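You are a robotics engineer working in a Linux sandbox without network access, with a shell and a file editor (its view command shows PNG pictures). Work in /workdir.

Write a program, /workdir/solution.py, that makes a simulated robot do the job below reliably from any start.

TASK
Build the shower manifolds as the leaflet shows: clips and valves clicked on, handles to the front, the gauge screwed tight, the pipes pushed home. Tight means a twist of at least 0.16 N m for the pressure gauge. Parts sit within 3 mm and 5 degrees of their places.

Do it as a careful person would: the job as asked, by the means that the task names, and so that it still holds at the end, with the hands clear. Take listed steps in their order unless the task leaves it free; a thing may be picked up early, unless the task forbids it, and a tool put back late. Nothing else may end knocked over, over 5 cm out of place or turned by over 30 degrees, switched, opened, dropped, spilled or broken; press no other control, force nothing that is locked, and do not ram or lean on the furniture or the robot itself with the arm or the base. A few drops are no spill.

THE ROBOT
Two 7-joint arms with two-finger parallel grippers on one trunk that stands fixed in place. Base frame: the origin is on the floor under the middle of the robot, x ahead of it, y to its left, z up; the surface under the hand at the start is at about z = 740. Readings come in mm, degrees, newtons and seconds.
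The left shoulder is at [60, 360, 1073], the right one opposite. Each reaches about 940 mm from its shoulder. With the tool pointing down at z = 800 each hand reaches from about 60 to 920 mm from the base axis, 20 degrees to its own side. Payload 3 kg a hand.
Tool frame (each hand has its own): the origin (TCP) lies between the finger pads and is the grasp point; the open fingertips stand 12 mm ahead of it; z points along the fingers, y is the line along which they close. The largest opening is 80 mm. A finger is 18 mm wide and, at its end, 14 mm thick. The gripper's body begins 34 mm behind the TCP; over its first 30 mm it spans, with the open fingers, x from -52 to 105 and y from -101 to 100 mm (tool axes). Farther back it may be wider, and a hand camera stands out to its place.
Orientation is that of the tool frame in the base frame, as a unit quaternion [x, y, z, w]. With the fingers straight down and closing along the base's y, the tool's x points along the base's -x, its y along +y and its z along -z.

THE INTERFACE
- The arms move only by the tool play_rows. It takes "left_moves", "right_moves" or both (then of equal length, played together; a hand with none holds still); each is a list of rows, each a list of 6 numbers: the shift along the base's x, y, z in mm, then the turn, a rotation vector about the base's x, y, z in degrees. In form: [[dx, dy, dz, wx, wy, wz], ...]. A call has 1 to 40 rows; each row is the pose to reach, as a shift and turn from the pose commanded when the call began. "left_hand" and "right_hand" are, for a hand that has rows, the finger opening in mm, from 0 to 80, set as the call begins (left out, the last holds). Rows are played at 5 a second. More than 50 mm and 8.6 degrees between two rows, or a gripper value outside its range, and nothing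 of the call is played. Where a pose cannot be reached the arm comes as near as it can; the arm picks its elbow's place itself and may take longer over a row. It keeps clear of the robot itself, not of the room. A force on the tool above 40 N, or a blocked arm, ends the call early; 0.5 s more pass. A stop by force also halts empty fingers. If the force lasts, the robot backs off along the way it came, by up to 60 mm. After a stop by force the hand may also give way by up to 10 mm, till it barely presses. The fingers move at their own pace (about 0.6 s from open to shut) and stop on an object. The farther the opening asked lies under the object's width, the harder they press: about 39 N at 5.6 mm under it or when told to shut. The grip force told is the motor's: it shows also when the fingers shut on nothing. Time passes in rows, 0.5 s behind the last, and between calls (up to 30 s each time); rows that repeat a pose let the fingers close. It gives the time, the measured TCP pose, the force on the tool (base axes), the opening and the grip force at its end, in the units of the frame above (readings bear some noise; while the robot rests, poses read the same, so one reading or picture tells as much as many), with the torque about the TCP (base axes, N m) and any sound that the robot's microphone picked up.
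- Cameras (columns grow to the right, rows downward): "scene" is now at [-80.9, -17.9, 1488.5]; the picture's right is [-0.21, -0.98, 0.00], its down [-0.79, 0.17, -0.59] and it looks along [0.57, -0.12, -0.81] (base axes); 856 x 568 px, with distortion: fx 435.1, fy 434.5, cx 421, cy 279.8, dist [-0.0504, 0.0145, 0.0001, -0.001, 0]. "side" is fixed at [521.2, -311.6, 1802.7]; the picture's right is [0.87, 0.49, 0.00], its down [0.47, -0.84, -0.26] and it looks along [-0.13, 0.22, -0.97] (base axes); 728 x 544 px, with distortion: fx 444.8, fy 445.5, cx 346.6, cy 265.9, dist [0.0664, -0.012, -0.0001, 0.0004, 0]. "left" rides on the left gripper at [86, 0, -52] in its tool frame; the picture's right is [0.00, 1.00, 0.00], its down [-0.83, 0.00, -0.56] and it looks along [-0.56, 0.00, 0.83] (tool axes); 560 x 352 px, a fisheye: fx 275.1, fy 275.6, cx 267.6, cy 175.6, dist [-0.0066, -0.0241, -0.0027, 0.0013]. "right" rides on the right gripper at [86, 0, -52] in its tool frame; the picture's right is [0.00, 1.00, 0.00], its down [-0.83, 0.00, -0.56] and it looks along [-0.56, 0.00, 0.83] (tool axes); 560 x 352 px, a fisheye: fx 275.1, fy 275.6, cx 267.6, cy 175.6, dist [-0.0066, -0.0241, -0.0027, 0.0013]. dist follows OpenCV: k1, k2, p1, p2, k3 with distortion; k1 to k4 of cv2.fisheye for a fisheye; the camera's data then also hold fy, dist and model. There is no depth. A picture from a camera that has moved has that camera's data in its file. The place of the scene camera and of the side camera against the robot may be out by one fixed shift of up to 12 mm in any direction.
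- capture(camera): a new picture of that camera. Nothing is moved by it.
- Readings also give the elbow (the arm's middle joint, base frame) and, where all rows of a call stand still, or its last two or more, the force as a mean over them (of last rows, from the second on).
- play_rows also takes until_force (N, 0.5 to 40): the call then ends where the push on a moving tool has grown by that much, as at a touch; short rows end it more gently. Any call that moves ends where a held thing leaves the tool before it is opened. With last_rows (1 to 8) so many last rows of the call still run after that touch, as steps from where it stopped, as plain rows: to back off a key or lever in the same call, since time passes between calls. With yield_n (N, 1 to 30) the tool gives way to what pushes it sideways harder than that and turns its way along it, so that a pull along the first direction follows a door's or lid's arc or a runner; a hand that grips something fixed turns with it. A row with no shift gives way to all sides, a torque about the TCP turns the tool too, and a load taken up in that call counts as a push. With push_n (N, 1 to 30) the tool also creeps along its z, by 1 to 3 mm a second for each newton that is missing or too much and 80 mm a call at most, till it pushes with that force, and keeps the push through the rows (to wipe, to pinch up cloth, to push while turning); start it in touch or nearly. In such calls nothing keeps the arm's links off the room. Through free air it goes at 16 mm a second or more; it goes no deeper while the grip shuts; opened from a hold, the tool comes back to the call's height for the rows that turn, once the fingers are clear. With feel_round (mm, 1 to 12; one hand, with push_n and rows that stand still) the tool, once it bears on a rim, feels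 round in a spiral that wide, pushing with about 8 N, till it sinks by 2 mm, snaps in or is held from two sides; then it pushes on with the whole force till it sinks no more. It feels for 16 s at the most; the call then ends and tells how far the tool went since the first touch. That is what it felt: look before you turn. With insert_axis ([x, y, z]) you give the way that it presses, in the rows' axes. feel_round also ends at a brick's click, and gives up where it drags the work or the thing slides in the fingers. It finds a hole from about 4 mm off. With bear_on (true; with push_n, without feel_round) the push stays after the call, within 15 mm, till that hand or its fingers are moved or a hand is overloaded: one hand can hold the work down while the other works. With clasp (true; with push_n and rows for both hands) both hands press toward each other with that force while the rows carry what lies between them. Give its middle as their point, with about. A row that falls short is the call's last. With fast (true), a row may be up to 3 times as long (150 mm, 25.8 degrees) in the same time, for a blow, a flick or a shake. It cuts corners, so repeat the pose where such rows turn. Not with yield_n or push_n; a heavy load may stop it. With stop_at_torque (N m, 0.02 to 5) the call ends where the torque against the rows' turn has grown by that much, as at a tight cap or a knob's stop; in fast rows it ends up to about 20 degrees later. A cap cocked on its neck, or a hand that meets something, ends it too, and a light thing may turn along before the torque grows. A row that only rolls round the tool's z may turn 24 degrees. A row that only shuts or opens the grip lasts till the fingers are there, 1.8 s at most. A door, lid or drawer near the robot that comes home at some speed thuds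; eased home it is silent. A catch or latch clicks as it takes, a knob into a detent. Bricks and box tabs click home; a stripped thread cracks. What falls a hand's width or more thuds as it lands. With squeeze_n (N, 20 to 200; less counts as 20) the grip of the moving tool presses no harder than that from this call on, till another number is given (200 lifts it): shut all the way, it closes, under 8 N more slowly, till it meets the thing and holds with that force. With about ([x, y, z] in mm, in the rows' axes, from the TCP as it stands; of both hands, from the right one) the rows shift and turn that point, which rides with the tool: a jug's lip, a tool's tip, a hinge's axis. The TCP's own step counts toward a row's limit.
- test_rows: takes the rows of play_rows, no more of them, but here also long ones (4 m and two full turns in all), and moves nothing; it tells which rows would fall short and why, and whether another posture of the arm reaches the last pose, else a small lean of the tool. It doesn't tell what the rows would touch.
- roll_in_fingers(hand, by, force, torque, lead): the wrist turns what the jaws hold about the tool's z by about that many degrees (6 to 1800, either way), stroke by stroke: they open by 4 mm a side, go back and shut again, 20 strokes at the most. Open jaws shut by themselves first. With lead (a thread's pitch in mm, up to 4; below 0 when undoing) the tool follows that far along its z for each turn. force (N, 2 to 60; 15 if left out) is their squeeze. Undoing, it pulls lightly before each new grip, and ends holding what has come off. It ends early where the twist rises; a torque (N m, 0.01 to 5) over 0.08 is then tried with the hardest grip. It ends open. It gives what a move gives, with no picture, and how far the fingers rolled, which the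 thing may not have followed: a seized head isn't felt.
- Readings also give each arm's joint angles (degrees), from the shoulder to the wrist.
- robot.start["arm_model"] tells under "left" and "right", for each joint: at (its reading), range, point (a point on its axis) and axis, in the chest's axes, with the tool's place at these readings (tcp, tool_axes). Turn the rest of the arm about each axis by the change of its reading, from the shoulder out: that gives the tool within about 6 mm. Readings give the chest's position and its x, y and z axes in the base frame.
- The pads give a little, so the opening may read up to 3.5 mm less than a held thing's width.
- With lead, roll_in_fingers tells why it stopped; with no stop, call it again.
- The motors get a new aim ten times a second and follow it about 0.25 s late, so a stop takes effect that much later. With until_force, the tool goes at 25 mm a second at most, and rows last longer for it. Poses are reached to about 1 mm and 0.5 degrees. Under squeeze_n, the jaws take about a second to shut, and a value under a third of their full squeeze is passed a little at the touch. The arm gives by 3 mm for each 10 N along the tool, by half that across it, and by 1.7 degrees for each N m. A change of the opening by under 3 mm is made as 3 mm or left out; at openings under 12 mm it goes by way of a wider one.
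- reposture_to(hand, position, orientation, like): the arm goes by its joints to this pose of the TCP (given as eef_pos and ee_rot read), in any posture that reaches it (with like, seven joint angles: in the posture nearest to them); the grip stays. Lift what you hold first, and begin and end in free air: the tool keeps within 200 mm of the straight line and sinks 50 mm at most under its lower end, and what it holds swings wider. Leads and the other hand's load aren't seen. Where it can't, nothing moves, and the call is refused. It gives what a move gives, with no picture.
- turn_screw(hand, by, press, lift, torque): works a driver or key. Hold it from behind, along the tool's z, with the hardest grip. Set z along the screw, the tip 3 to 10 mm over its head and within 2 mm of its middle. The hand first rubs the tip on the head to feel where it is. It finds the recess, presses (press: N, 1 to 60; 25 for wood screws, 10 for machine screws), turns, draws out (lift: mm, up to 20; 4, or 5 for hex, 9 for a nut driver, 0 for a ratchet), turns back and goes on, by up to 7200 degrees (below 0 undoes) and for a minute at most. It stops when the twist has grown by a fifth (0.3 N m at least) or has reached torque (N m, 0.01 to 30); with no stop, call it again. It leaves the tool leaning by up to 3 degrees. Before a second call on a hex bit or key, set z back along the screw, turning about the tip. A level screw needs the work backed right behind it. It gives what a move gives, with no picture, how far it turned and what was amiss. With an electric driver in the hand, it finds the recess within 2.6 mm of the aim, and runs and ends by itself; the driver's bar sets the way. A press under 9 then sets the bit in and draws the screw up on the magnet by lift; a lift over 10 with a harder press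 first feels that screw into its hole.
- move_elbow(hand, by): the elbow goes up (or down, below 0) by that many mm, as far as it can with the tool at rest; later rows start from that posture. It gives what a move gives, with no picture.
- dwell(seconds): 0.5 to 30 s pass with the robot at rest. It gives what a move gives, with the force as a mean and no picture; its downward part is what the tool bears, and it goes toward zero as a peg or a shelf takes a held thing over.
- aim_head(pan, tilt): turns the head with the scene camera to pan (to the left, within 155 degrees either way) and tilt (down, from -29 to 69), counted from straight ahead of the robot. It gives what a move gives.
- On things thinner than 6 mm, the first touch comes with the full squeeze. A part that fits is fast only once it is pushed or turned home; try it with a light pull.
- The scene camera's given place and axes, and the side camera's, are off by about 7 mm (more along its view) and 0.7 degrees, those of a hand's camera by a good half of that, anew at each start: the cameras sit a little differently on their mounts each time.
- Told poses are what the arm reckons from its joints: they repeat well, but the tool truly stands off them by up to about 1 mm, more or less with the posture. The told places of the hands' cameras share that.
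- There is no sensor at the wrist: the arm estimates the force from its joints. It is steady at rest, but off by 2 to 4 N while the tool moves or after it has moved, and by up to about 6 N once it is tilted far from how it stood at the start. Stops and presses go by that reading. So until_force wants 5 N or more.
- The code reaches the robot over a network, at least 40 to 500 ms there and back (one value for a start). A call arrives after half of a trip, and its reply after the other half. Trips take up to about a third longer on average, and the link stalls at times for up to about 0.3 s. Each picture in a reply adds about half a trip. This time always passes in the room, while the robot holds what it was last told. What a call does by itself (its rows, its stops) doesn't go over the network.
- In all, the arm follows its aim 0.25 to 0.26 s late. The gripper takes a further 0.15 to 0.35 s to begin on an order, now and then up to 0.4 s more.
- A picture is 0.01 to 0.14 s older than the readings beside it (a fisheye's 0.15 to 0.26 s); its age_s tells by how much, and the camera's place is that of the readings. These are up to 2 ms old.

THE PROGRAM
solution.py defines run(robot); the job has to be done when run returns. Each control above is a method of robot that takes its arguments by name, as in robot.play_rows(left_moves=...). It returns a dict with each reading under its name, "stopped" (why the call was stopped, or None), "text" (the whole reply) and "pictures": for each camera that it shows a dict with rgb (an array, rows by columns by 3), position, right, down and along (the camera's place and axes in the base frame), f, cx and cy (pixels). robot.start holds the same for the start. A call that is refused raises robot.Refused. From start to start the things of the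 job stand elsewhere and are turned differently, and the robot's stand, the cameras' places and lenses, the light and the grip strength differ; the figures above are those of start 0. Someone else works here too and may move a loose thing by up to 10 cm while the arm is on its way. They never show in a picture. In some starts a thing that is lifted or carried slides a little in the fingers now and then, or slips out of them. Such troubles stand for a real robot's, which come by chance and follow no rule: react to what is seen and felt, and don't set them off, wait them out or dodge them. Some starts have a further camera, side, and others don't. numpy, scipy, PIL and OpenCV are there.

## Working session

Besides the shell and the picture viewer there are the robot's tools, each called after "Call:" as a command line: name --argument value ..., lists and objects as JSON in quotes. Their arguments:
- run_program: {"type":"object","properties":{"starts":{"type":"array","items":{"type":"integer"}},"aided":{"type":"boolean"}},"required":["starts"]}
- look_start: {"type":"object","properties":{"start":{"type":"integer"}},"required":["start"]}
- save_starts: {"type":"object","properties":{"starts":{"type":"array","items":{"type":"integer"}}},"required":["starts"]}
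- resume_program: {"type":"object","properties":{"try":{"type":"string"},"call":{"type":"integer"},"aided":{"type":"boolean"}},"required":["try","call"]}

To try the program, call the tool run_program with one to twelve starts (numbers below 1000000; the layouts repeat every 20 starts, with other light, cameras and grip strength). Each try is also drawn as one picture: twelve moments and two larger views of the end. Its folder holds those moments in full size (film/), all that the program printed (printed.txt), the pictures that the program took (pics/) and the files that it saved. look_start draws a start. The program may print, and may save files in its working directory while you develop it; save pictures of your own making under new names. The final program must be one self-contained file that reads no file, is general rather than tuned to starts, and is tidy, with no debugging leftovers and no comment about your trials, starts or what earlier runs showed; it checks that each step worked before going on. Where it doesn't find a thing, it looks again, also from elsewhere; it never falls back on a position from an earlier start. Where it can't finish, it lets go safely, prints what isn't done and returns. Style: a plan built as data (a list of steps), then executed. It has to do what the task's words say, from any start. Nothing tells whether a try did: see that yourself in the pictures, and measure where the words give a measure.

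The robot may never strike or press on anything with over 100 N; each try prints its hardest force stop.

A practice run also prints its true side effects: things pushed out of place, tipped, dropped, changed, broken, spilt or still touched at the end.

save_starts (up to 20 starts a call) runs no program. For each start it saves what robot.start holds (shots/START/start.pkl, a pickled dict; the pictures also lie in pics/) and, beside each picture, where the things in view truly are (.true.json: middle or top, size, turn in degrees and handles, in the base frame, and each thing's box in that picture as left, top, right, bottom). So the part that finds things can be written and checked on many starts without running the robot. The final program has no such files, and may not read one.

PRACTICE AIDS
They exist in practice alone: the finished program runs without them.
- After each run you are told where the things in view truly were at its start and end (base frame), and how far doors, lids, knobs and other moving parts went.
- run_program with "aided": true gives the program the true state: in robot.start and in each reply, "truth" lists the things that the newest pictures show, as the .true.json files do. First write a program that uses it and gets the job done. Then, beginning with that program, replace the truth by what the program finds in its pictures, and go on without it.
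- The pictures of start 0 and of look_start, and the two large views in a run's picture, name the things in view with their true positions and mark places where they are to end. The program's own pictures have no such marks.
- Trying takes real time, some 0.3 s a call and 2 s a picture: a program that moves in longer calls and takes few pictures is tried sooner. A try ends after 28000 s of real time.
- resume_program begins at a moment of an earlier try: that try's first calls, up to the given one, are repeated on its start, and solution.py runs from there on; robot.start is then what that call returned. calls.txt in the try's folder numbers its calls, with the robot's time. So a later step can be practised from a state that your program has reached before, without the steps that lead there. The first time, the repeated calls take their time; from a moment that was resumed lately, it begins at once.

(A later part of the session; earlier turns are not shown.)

```bash
cd /workdir && dev/final.sh; sed -n 1,60p src/a_geom.py; cat src/d_arm.py
```

```text
2181 solution.py
once: ['__call__', '__matmul__', '__str__', 'run']
attrs never read: set()
long: []
"""Builds the shower manifolds: finds the parts with the hands' cameras and mounts them in the leaflet's order."""

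from collections import Counter, namedtuple

import cv2
import numpy as np
from scipy import ndimage
from scipy.spatial import cKDTree
from scipy.spatial.transform import Rotation

# ---------------------------------------------------------------- poses

EX, EY, EZ = np.eye(3)
DOWN = np.diag([-1.0, 1.0, -1.0])


def vec(*values):
    return np.array(values, float)


def unit(v):
    return v / (np.linalg.norm(v, axis=-1, keepdims=True) + 1e-12)


def turn(rotvec):
    """Rotation matrix of a rotation vector in degrees."""
    return cv2.Rodrigues(np.radians(np.asarray(rotvec, float)))[0]


def rotvec(R):
    return Rotation.from_matrix(R).as_rotvec(degrees=True)


def angle(u, v):
    return float(np.degrees(np.arccos(np.clip(unit(u) @ unit(v), -1, 1))))


def heading(v):
    return float(np.degrees(np.arctan2(v[1], v[0])))


def wrap(a, period=360.0):
    return (a + period / 2) % period - period / 2


class Pose:
    """A rigid placement: a local point p lies at R p + t."""

    def __init__(self, t=(0, 0, 0), R=None):
        self.t = np.array(t, float)
        self.R = np.eye(3) if R is None else np.array(R, float)

    def __matmul__(self, other):
        return Pose(self(other.t), self.R @ other.R)

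    def __call__(self, points):
        return np.asarray(points, float) @ self.R.T + self.t

    def inv(self):
        return Pose(-self.t @ self.R, self.R.T)
# ---------------------------------------------------------------- the arms

class Trouble(Exception):
    """A step went wrong in a way that another attempt may mend."""


class Lost(Trouble):
    """A part is not where it should be."""

    def __init__(self, message, where):
        super().__init__(message)
        self.where = where


class Kinematics:
    """The arm's joints, to tell which poses it reaches and in what posture."""

    def __init__(self, start, side):
        model = start["arm_model"][side]
        chest = Pose(start["chest position"], np.array(start["chest axes"]).T)
        self.at, self.range = np.array(model["at"]), np.array(model["range"])
        self.range[2] = (-28, 28)
        self.points, self.axes = chest(model["point"]), unit(np.array(model["axis"]) @ chest.R.T)
        self.tool = chest @ Pose(model["tcp"], Rotation.from_matrix(np.array(model["tool_axes"]).T).as_matrix())
        self.shoulder = self.points[0]
        tool, points, _ = self.forward(vec(0, 0, 0, 168, 0, 90, 0))
        wrist = tool.inv()(points[5])
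        self.folded, self.wrist = np.linalg.norm(points[5] - self.shoulder), (np.hypot(*wrist[:2]), -wrist[2])

    def forward(self, q):
        """The tool's pose, and each joint's point and axis."""
        chain, points, axes = Pose(), [], []
        for point, axis, change in zip(self.points, self.axes, q - self.at):
            points.append(chain(point))
            axes.append(chain.R @ axis)
            R = turn(axis * change)
            chain = chain @ Pose(point - R @ point, R)
        return chain @ self.tool, np.array(points), np.array(axes)

    def eased(self, pose):
        """The pose, leaning as far as it takes to keep the wrist from coming nearer to the shoulder than the elbow folds."""
        out = unit((pose.t - self.shoulder) * vec(1, 1, 0))
        for lean in range(40):
            R = turn(lean * np.cross(EZ, out)) @ pose.R
            z = R[:, 2]
            wrist = pose.t - self.wrist[0] * unit(out - (out @ z) * z) - self.wrist[1] * z
            if np.linalg.norm(wrist - self.shoulder) >= self.folded or z[2] > -0.5:
                break
        return Pose(pose.t, R)

    def solve(self, pose, margin=4.0):
        """Joint angles with the elbow up and away from all limits, or None."""
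        lo, hi = self.range[:, 0] + margin, self.range[:, 1] - margin
        wrist = pose((0, 0, -200)) - self.shoulder
        q = vec(heading(wrist) * self.axes[0][2], 5, 0, 115, 0, 60, 0)
        tool, _, axes = self.forward(q)
        twist = wrap(heading(pose.R[:, 1]) - heading(tool.R[:, 1])) * axes[6][2]
        q[6] = wrap(twist - self.range[6].mean()) + self.range[6].mean()
        for _ in range(40):
            q = np.clip(q, lo, hi)
            tool, points, axes = self.forward(q)
            miss = np.concatenate([pose.t - tool.t, 4 * rotvec(pose.R @ tool.R.T)])
            if np.linalg.norm(miss) < 1:
                return q
            J = np.vstack([np.radians(np.cross(axes, tool.t - points).T), 4 * axes.T])
            freedom = vec(1, 1, 0.15, 1, 1, 1, 1)
            for _ in range(2):
                step = freedom * (J.T @ np.linalg.solve((J * freedom) @ J.T + 0.02 * np.eye(6), miss))
                freedom[((q <= lo) & (step < 0)) | ((q >= hi) & (step > 0))] = 1e-4
            q = q + step * min(1.0, 20 / np.abs(step).max())
        return None


class Arm:
    """One arm. Poses are those of the tool as its own camera places it among the things."""

    def __init__(self, robot, side):
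        self.robot, self.side = robot, side
        self.kin = Kinematics(robot.start, side)
        self.outward = 1.0 if side == "left" else -1.0
        self.mount, self.shift, self.bias = Pose(), np.zeros(3), np.zeros(3)
        self.part, self.hold, self.grip, self.doubt = None, None, None, 1.0
        self.looks, self.clicks, self.pops = 0, 0, 0
        self.read(robot.start)
        self.aim = self.reading

    def read(self, reply):
        def get(name):
            return np.array(reply[f"{self.side}_{name}"], float)

        self.reading = Pose(get("eef_pos"), Rotation.from_quat(get("ee_rot")).as_matrix())
        self.force, self.torque = get("force"), get("wrist_torque")  #DEV
        self.joints, self.opening, self.reply = get("joint angles"), float(get("opening")), reply
        self.listen(reply)
        if self.part and self.opening < self.hold.narrowest:
            part, self.part, self.aim = self.part, None, self.reading
            note_move(self, "SLIP")  #DEV
            raise Lost(f"the {part} slipped out of the fingers", self.pose.t)

    def listen(self, reply):
        sounds = " ".join(line for line in reply["text"].splitlines() if line.startswith("heard"))
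        self.clicks += "snap" in sounds or "click" in sounds
        self.pops += "pop" in sounds

    @property
    def pose(self):
        return self.reading.shifted(self.bias)

    @property
    def goal(self):
        return self.aim.shifted(self.bias)

    def path(self, poses, step, swing):
        """Poses at small steps on straight lines through the poses; a roll goes the way that the wrist allows."""
        def divided(start, d, w):
            n = int(np.ceil(max(np.linalg.norm(d) / step, np.linalg.norm(w) / swing, 1) - 1e-3))
            return [start.nudged(np.concatenate([d, w]) * i / n) for i in range(1, n + 1)]

        steps = poses[:1]
        for last, target in zip(poses, poses[1:]):
            w = rotvec(target.R @ last.R.T)
            joints = self.kin.solve(self.kin.eased(target)) if np.linalg.norm(w) > 100 else None
            if joints is not None:
                roll = (w @ last.R[:, 2]) * (self.kin.forward(self.joints)[2][6] @ self.reading.R[:, 2])
                if abs(self.joints[6] + roll - joints[6]) > 200:
                    w = w - 360 * unit(w)
            for pose in map(self.kin.eased, divided(last, target.t - last.t, w)):
                steps += divided(steps[-1], pose.t - steps[-1].t, rotvec(pose.R @ steps[-1].R.T))
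        return steps[1:]

    def rows(self, poses):
        """Rows for poses, with the turn carried on smoothly past half a circle."""
        rows, before = [], np.zeros(3)
        for p in poses:
            w = rotvec(p.R @ self.goal.R.T)
            before = min((w, w - 360 * unit(w)), key=lambda c: np.linalg.norm(c - before))
            rows.append([round(float(c), 3) for c in (*(p.t - self.goal.t), *before)])
        return rows

    def move(self, *targets, step=40.0, swing=8.0, rest=1, opening=None, **options):
        """Goes through the targets in straight lines. Returns why it stopped early, or None."""
        poses = self.path([self.goal, *(targets or [self.goal])], step, swing)
        poses += poses[-1:] * rest
        if opening is not None:
            options[f"{self.side}_hand"] = float(np.clip(opening, 0, 80))
        while poses:
            batch, poses = poses[:40], poses[40:]
            self.read(self.robot.play_rows(**{f"{self.side}_moves": self.rows(batch)}, **options))
            self.aim = batch[-1].shifted(-self.bias)
            note_move(self, options)  #DEV
            off, turned = self.reading.gap(self.aim)
            if self.reply["stopped"] or {"push_n", "yield_n"} & set(options) or off > 3 or turned > 2.5:
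                self.aim = self.reading
                return self.reply["stopped"] or (None if {"push_n", "yield_n"} & set(options) else "short")
        return None

    def withdraw(self, shift):
        """Moves away by the shift, also where a push was still on."""
        target = self.pose.shifted(shift)
        if self.move(target, step=20) and self.pose.gap(target)[0] > 6:
            self.move(target, step=20)

    def take(self, part, hold, doubt=1.0):
        """Shuts the fingers on the part; doubt scales how far it may sit from where the hold has it."""
        if self.move(opening=0, rest=0):
            self.move(opening=0, rest=0)
        if not hold.narrowest < self.opening < hold.width + 3:
            self.move(opening=hold.opening, rest=0)
            raise Lost(f"the fingers missed the {part}", self.pose.t)
        self.part, self.hold, self.grip, self.doubt = part, hold, hold.tool.inv(), doubt

    def release(self):
        self.part = None
        self.move(opening=self.hold.opening, rest=0)

    def can_follow(self, *targets):
        rows = self.rows(self.path([self.goal, *targets], 120, 25))
        if len(rows) > 40:
            return False
        reply = self.robot.test_rows(**{f"{self.side}_moves": rows})
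        if "short" in reply["text"]: log("  test", self.side, reply["text"][:400])  #DEV
        return "short" not in reply["text"]

    def reposture(self, pose):
        """Goes to the pose by the joints, if it can into the posture with the elbow up."""
        joints, target = self.kin.solve(pose), pose.shifted(-self.bias)
        orientation = Rotation.from_matrix(target.R).as_quat().tolist()
        for posture in ([] if joints is None else [{"like": joints.tolist()}]) + [{}]:
            try:
                self.read(self.robot.reposture_to(hand=self.side, position=target.t.tolist(), orientation=orientation, **posture))
            except self.robot.Refused:
                log("  reposture refused", posture)  #DEV
                continue
            self.aim = self.reading
            note_move(self, {"reposture": posture})  #DEV
            return
        raise Trouble(f"the {self.side} arm cannot change its posture")

    def look(self):
        """A picture from this hand's camera, taken while the tool is free."""
        reply = self.robot.capture(camera=self.side)
        self.listen(reply)
        self.truth = reply.get("truth")  #DEV
        picture = dict(reply["pictures"][self.side])
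        picture["position"] = np.asarray(picture["position"]) + self.shift
        view = View(picture, self.mount)
        view.tool = view.told @ CAMERA.inv()
        view.blockers = placed(hand_solids(self.opening, 1.5)[:5], view.tool)
        self.looks += 1
        self.bias += (view.tool.t - self.reading.t - self.bias) / min(self.looks, 8)
        note_view(self, view)  #DEV
        self.aim = view.tool.shifted(-self.bias)
        return view

    def at_ease(self, pose):
        """The pose, moved toward or away from the shoulder to where the wrist can turn freely."""
        out = (pose.t - self.kin.shoulder) * vec(1, 1, 0)
        return pose.shifted(unit(out) * np.clip(np.linalg.norm(out), 430, 620) - out)

    def viewpoint(self, spot, distance, yaw, tilt):
        """The tool pose at which the camera looks at the spot; tilt 34 looks straight down."""
        R = turn(yaw * EZ) @ turn(tilt * EY) @ DOWN
        return Pose(spot - R @ CAMERA((0, 0, distance)), R)
```

```bash
cd /workdir && cat src/g_move.py src/h_survey.py src/f_bench.py
```

```text
# ---------------------------------------------------------------- moving about

MARGIN = 14.0


class Space:
    """The room that one hand has, with the part that it holds."""

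    def __init__(self, bench, points):
        self.bench, self.points = bench, points

    def room(self, solids, far=25.0):
        """The least gap between the solids and anything else."""
        corners = np.vstack([s.corners() for s in solids])
        lo, hi = corners.min(0) - far, corners.max(0) + far
        near = self.points[self.points[:, 2] > lo[2]]
        near = near[((near > lo) & (near < hi)).all(1)]
        gap = min(far, float((corners[:, 2] - self.bench.floor(corners)).min()) + 3)
        return clearance(near, solids, gap) if len(near) else gap


def outfit(pose, opening, part=None, grip=None):
    """The solids of a hand at a pose, with those of the part in it."""
    return placed(hand_solids(opening), pose) + (placed(part.shape, pose @ grip) if part else [])


def raised(pose, height):
    return Pose((pose.t[0], pose.t[1], max(height, pose.t[2])), pose.R)


def backed(tool, distance):
    return tool.shifted(-distance * tool.R[:, 2])


def facing(yaw, tilt=0.0):
    """A tool that points down, turned by yaw and leaning by tilt with its camera up."""
    return turn(yaw * EZ) @ turn(tilt * EY) @ DOWN


class Crew:
    """The robot with its two arms at the bench."""

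    def __init__(self, robot):
        self.robot, self.bench = robot, None
        self.arms = {side: Arm(robot, side) for side in ("left", "right")}
        self.done, self.sought, self.failed = set(), None, []

    def other(self, arm):
        return self.arms["left" if arm.side == "right" else "right"]

    def nearest(self, point):
        return self.arms["left" if point[1] > 0 else "right"]

    def forget(self, part):
        """Takes the part off the bench's lists; if it was mounted, its step is to be done again."""
        if part.step:
            del self.bench.mounted[part.step.name]
            self.done.discard(part.step.name)
            part.step = None
        else:
            self.bench.loose.remove(part)

    def space(self, arm):
        mate = self.other(arm)
        hand = surface_points(outfit(mate.pose, mate.opening, mate.part, mate.grip), 9.0)
        return Space(self.bench, np.vstack([self.bench.obstacles(), hand]))

    def park(self, arm):
        x, y, _ = self.bench.plate.t
        aside = Pose((np.clip(x - 30, 430, 520), y + 470 * arm.outward, self.bench.table + 250), DOWN)
        if arm.goal.gap(aside)[0] > 30:
            self.fly(arm, aside)

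    def travel(self, arm, target, opening=None, onward=50.0):
        """Goes to the target, with the other hand out of the way unless it holds something."""
        if not self.other(arm).part:
            self.park(self.other(arm))
        self.sought = (arm, target)
        self.fly(arm, target, opening, onward)

    def fly(self, arm, target, opening=None, onward=0.0):
        """Up as far as needed, across and down to the target; if need be by a detour, on which the posture may change.

        onward is how far the tool must be free to go on along its fingers from there.
        """
        space, start, width = self.space(arm), arm.goal, max(arm.opening, opening or 0)
        beyond = backed(target, -onward)

        def leg(a, b):
            for height in np.arange(max(a.t[2], b.t[2]), self.bench.table + 460, 15):
                ends = [raised(a, height), raised(b, height)]
                if all(space.room(outfit(p, width, arm.part, arm.grip), MARGIN) >= MARGIN for p in arm.path(ends, 18, 9)):
                    return ends
            raise Trouble(f"no free way for the {arm.side} hand")

        def pruned(*poses):
            return [p for before, p in zip((arm.goal, *poses), poses) if max(p.gap(before)) > 0.5] or poses[-1:]

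        route = pruned(*leg(start, target), target)
        if not arm.can_follow(*route, beyond):
            first, second = arm.at_ease(start), arm.at_ease(target)
            out, across, back = leg(start, first), leg(first, second), leg(second, target)
            route = pruned(*out, *across, *back, target)
            if not arm.can_follow(*route, beyond):
                height = max(across[0].t[2] + 60, self.bench.table + 280)
                arm.move(*pruned(*out, raised(first, height)))
                if arm.pose.t[2] < height - 40:
                    raise Trouble(f"the {arm.side} arm does not come up")
                arm.reposture(raised(second, height))
                route = pruned(*back, target)
        why = arm.move(*route, opening=opening)
        if why == "short" and arm.pose.gap(target)[0] < 25:
            why = arm.move(target)
        if why:
            raise Trouble(f"the {arm.side} arm stopped on its way ({why})")

    def glance(self, arm, spot, distance, yaw, tilt):
        """A picture of the spot; yaw counts toward the robot's middle."""
        space = Space(self.bench, self.bench.obstacles())
        for farther, more in ((0, 0), (0, 12), (0, -12), (60, 0), (0, 24), (60, 12), (60, -12)):
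            pose = arm.viewpoint(spot, distance + farther, -arm.outward * yaw, tilt + more)
            if arm.kin.solve(pose) is not None and space.room(outfit(pose, 80)) > 15:
                self.travel(arm, pose, opening=80, onward=0.0)
                return [arm.look()]
        log("  no viewpoint", spot, distance, yaw, tilt)  #DEV
        return []

    def look_round(self, arm, spot, ways):
        return [view for way in ways for view in self.glance(arm, spot, *way)]


# ---------------------------------------------------------------- looking the work over

PLATE_VIEWS = ((260, 0, 15), (230, 45, 5), (210, 90, 0), (260, 90, 28), (230, -45, 10))
TRAY_VIEWS = ((290, 0, 12), (290, 45, 22), (280, 90, 10))
SEARCH_VIEWS = ((260, -30, 25), (260, 30, 8), (250, 90, 25))
HEAP_VIEWS = ((330, 90, 30), (300, 90, -5), (320, 30, 10))


def find_plate(crew):
    """The plate's rough place, from the head's camera."""
    robot = crew.robot
    picture = robot.start["pictures"]["scene"]
    for pan, tilt in ((-10, 52), (10, 48), (-30, 48), (-10, 38)):
        view = View(picture)
        plate, score = spot_plate([view], (500, -50), (350, 550), 740 + BOARD)
        x, share, _ = fit(lambda x: [(view.pose, placed(PLATE, plate.nudged(x)))], (8, 8, 0, 0, 0, 4), [view])
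        if score > 0.8 and share > 0.4:
            return plate.nudged(x)
        for arm in crew.arms.values():
            arm.move(raised(arm.goal, 1080), Pose((430, 520 * arm.outward, 1080), DOWN))
        robot.aim_head(pan=pan, tilt=tilt)
        picture = robot.capture(camera="scene")["pictures"]["scene"]
    raise Trouble("the mounting plate is not to be seen")


def calibrate(crew, arm):
    """Finds from pictures of the plate and the fingers how the camera sits on the hand; gives the plate's pose."""
    plate = crew.bench.plate
    views = crew.look_round(arm, plate((0, 20, 0)), PLATE_VIEWS)
    bare = [View(v.picture) for v in views]
    plate = spot_plate(views[:1], plate.t[:2], (160, 230), plate.t[2])[0]
    x = fit(lambda x: [(views[0].pose, placed(PLATE, plate.nudged(x)))], (8, 8, 0, 0, 0, 4), views[:1], spans=(12, 8, 5))[0]
    plate, mount = plate.nudged(x), Pose()
    for wobble, spans in ((0, (14, 10, 7, 5)), (0.3, (4, 3, 2))):
        def model(x):
            cameras = [v.told @ mount.nudged(x[6:12]) for v in views]
            solids = placed(PLATE, plate.nudged(x[:6]))
            return ([(c.shifted(d), solids) for c, d in zip(cameras, x[12:].reshape(-1, 3))]
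                    + [(c, placed(pad_solids(80), v.tool)) for c, v in zip(cameras, views)])

        sigma = [9, 9, 4, 0.1, 0.1, 2, 4, 4, 4, 0.5, 0.5, 0.5] + [wobble] * 3 * len(views)
        x, share, _ = fit(model, sigma, views + bare, spans=spans)
        plate, mount = plate.nudged(x[:6]), mount.nudged(x[6:12])
        log("  calibrate", arm.side, round(share, 2), plate.t, rotvec(plate.R), mount.t, rotvec(mount.R), x[12:])  #DEV
    if len(views) < 3 or share < 0.6:
        raise Trouble(f"the {arm.side} camera does not make out the plate")
    arm.mount = mount
    return plate


def survey_tray(crew, arm):
    bench = crew.bench
    near = bench.plate((-10, 325 * arm.outward, 0))
    views = crew.look_round(arm, near + 25 * EZ, TRAY_VIEWS)
    tray, score = spot_tray(views, near[:2], bench.table + TRAY_HEIGHT)
    log("  tray", arm.side, tray.t, round(heading(tray.R[:, 0]), 1), round(score, 2))  #DEV
    if score > 0.4:
        bench.trays[arm.side] = tray
    else:
        tray = Pose(near, bench.plate.R)
    bench.loose += detect(views, tray.t[:2], TRAY + 55, STOCK[arm.side], bench, 0.55)
    if arm.side == "left":
        behind = tray((TRAY[0] + 50, -30, 20))
        views += crew.look_round(arm, behind, HEAP_VIEWS)
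        bench.clutter = np.vstack([bench.clutter, cloth_points(views, tray((TRAY[0] + 110, 0, 0))[:2], (130, 240), bench.table)])
    else:
        bench.keep_out_behind(tray, TRAY[0] + 15, (-60, 160))


def survey(crew, _step):
    """Learns where the plate, the trays and the parts are."""
    left, right = crew.arms["left"], crew.arms["right"]
    bench = crew.bench = Bench(find_plate(crew))
    bench.keep_out_behind(bench.plate, 175, (-260, 140))
    bench.plate = calibrate(crew, right)
    survey_tray(crew, right)
    shift = bench.plate.t - calibrate(crew, left).t
    left.shift, left.bias = left.shift + shift, left.bias + shift
    survey_tray(crew, left)
    for part in bench.loose: log("  found", part, part.middle, part.pose.R[2], round(part.score, 2))  #DEV


def take_stock(crew, where):
    """Looks for parts that have gone from their places: first round a point, then all over the table."""
    bench = crew.bench
    spots = [bench.plate((x, y, 0)) for x in (0, -170, 190) for y in (0, 320, -320)]
    spots = sorted(spots, key=lambda s: np.linalg.norm(s - where) + 2 * abs(bench.plate.inv()(s)[0]))
    spots += sorted((bench.plate((0, y, 0)) for y in (560, -560)), key=lambda s: np.linalg.norm(s - where))
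    for spot, ways in [(where, TRAY_VIEWS)] + [(s, SEARCH_VIEWS) for s in spots]:
        spot = vec(spot[0], spot[1], bench.table + 30)
        views = crew.look_round(crew.nearest(spot), spot, ways)
        if not views:
            continue
        for part in bench.parts():
            if np.abs(part.middle - spot)[:2].max() < 170 and is_gone(part, views, bench.solids(part)):
                log("  gone", part, part.middle)  #DEV
                crew.forget(part)
        found = detect(views, spot[:2], (210, 210), bench.missing(), bench, 0.6) if bench.missing() else []
        for part in found:
            part.confirmed = True
            log("  found", part, part.middle, part.pose.R[2], round(part.score, 2))  #DEV
        bench.loose += found
        if not bench.missing():
            return


# ---------------------------------------------------------------- the table and what is on it

STOCK = {"left": {("manifold", "red"): 1, ("manifold", "blue"): 1, ("clip", "white"): 4},
         "right": {("gauge", "black"): 1, ("valve", "red"): 2, ("valve", "blue"): 3,
                   ("pipe", "red"): 2, ("pipe", "blue"): 3}}
PEGS = [(x, y) for x in (-110, -30, 45, 120) for y in (75, 0, -75) if x < 100 or y >= 0]
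FITTING_POINTS = {"left": surface_points([box("wood", (x - 5, x + 5), (-30, 105), (0, RAIL)) for x in (-56, 84)], 3.0),
                  "right": surface_points([rod("wood", 5.5, (0, 13), 2, (x, y, 0)) for x, y in PEGS], 3.0)}


def rim(half, margin, step=12.0):
    """Points round a rectangle about the origin that is wider by the margin."""
    a, b = vec(*half) + margin
    return ([(x, s * b, 0) for x in np.arange(-a, a, step) for s in (-1, 1)]
            + [(s * a, y, 0) for y in np.arange(-b, b, step) for s in (-1, 1)])


def best_place(grid, z, yaws, score):
    """The level pose at which score(turned pose), a map over the grid, is highest, and that score."""
    maps = np.array([score(level((0, 0, z), yaw)) for yaw in yaws])
    k, i, j = np.unravel_index(np.argmax(maps), maps.shape)
    return level((*grid.xy[i, j], z), yaws[k]), float(maps[k, i, j])


def spot_plate(views, centre, half, z):
    """The plate's rough pose from its red and blue patches."""
    grid = Grid(views, centre, half, 3.0)
    inside, outside = rim((30, 20), -4) + rim((30, 20), -12), rim((30, 20), 5)

    def score(pose):
        maps = [grid.match(colour, pose(vec(x, 145, 0) + inside)) - grid.match(colour, pose(vec(x, 145, 0) + outside))
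                for colour, x in ROW_X.items()]
        return np.minimum(*maps) + 0.2 * np.maximum(*maps)

    return best_place(grid, z, np.arange(-20, 21, 2), score)


def spot_tray(views, near, z):
    """A tray's pose from its four edges."""
    grid = Grid(views, near, TRAY + 130)
    ends = lattice((-TRAY[0], TRAY[0]), range(-105, 106, 10), [0])
    sides = lattice(range(-155, 156, 10), (-TRAY[1], TRAY[1]), [0])
    return best_place(grid, z, range(-10, 11), lambda pose: np.sqrt(grid.match(0, pose(ends)) * grid.match(90, pose(sides))))


def cloth_points(views, centre, half, floor):
    """Points that fill the room which cloth takes up in all the views."""
    grid = Grid(views, centre, half, 6.0)
    for view in views:
        mask = np.nan_to_num(colour_map(view, "cloth")) > 0.5
        mask = ndimage.binary_fill_holes(ndimage.binary_closing(ndimage.binary_opening(mask), iterations=6))
        view.maps["heap"] = np.where(view.maps["hidden"], np.nan, mask).astype(np.float32)
    points = []
    for z in np.arange(floor + 15, floor + 170, 6):
        seen = grid.seen("heap", z)
        full = ((seen > 0.5).sum(0) >= 2) & ~(seen <= 0.5).any(0)
        points += [(x, y, z) for x, y in grid.xy[ndimage.binary_opening(full)]]
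    return np.array(points).reshape(-1, 3)


class Bench:
    """What is known of the things on the table."""

    def __init__(self, plate):
        self.plate, self.trays, self.clutter = plate, {}, np.zeros((0, 3))
        self.loose, self.mounted = [], {}

    @property
    def table(self):
        return self.plate.t[2] - BOARD

    def parts(self, *without):
        return [p for p in self.loose + list(self.mounted.values()) if p not in without]

    def missing(self):
        """How many parts of each sort are not accounted for."""
        return Counter(STOCK["left"]) + Counter(STOCK["right"]) - Counter(p.sort for p in self.parts())

    def seat(self, step):
        return (self.mounted[step.base].pose if step.base else self.plate) @ step.seat

    def boards(self):
        return [(self.plate, vec(110, 170))] + [(pose, TRAY) for pose in self.trays.values()]

    def floor(self, points):
        """The height of the table, the plate or a tray under each point."""
        z = np.full(np.shape(points)[:-1], self.table)
        for pose, half in self.boards():
            z = np.where((np.abs(pose.inv()(points)[..., :2]) < half).all(-1), pose.t[2], z)
        return z

    def solids(self, *without):
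        """All that may hide a part from a camera."""
        return placed(PLATE[2:], self.plate) + [s for p in self.parts(*without) for s in p.solids]

    def obstacles(self, *without):
        """Points on all that a hand must keep clear of."""
        points = [self.clutter, self.plate(PLATE_POINTS)]
        points += [pose(FITTING_POINTS[side]) for side, pose in self.trays.items()]
        points += [pose(rim(half, 0, 4.0)) for pose, half in self.boards()]
        return np.vstack(points + [p.points for p in self.parts(*without)])

    def keep_out_behind(self, pose, depth, ys):
        """Keeps the hands off the leaflet, which leans back behind the work."""
        self.clutter = np.vstack([self.clutter, pose([(depth + 0.4 * z, y, z) for y in np.arange(*ys, 9)
                                                      for z in range(0, 300, 9)])])
```

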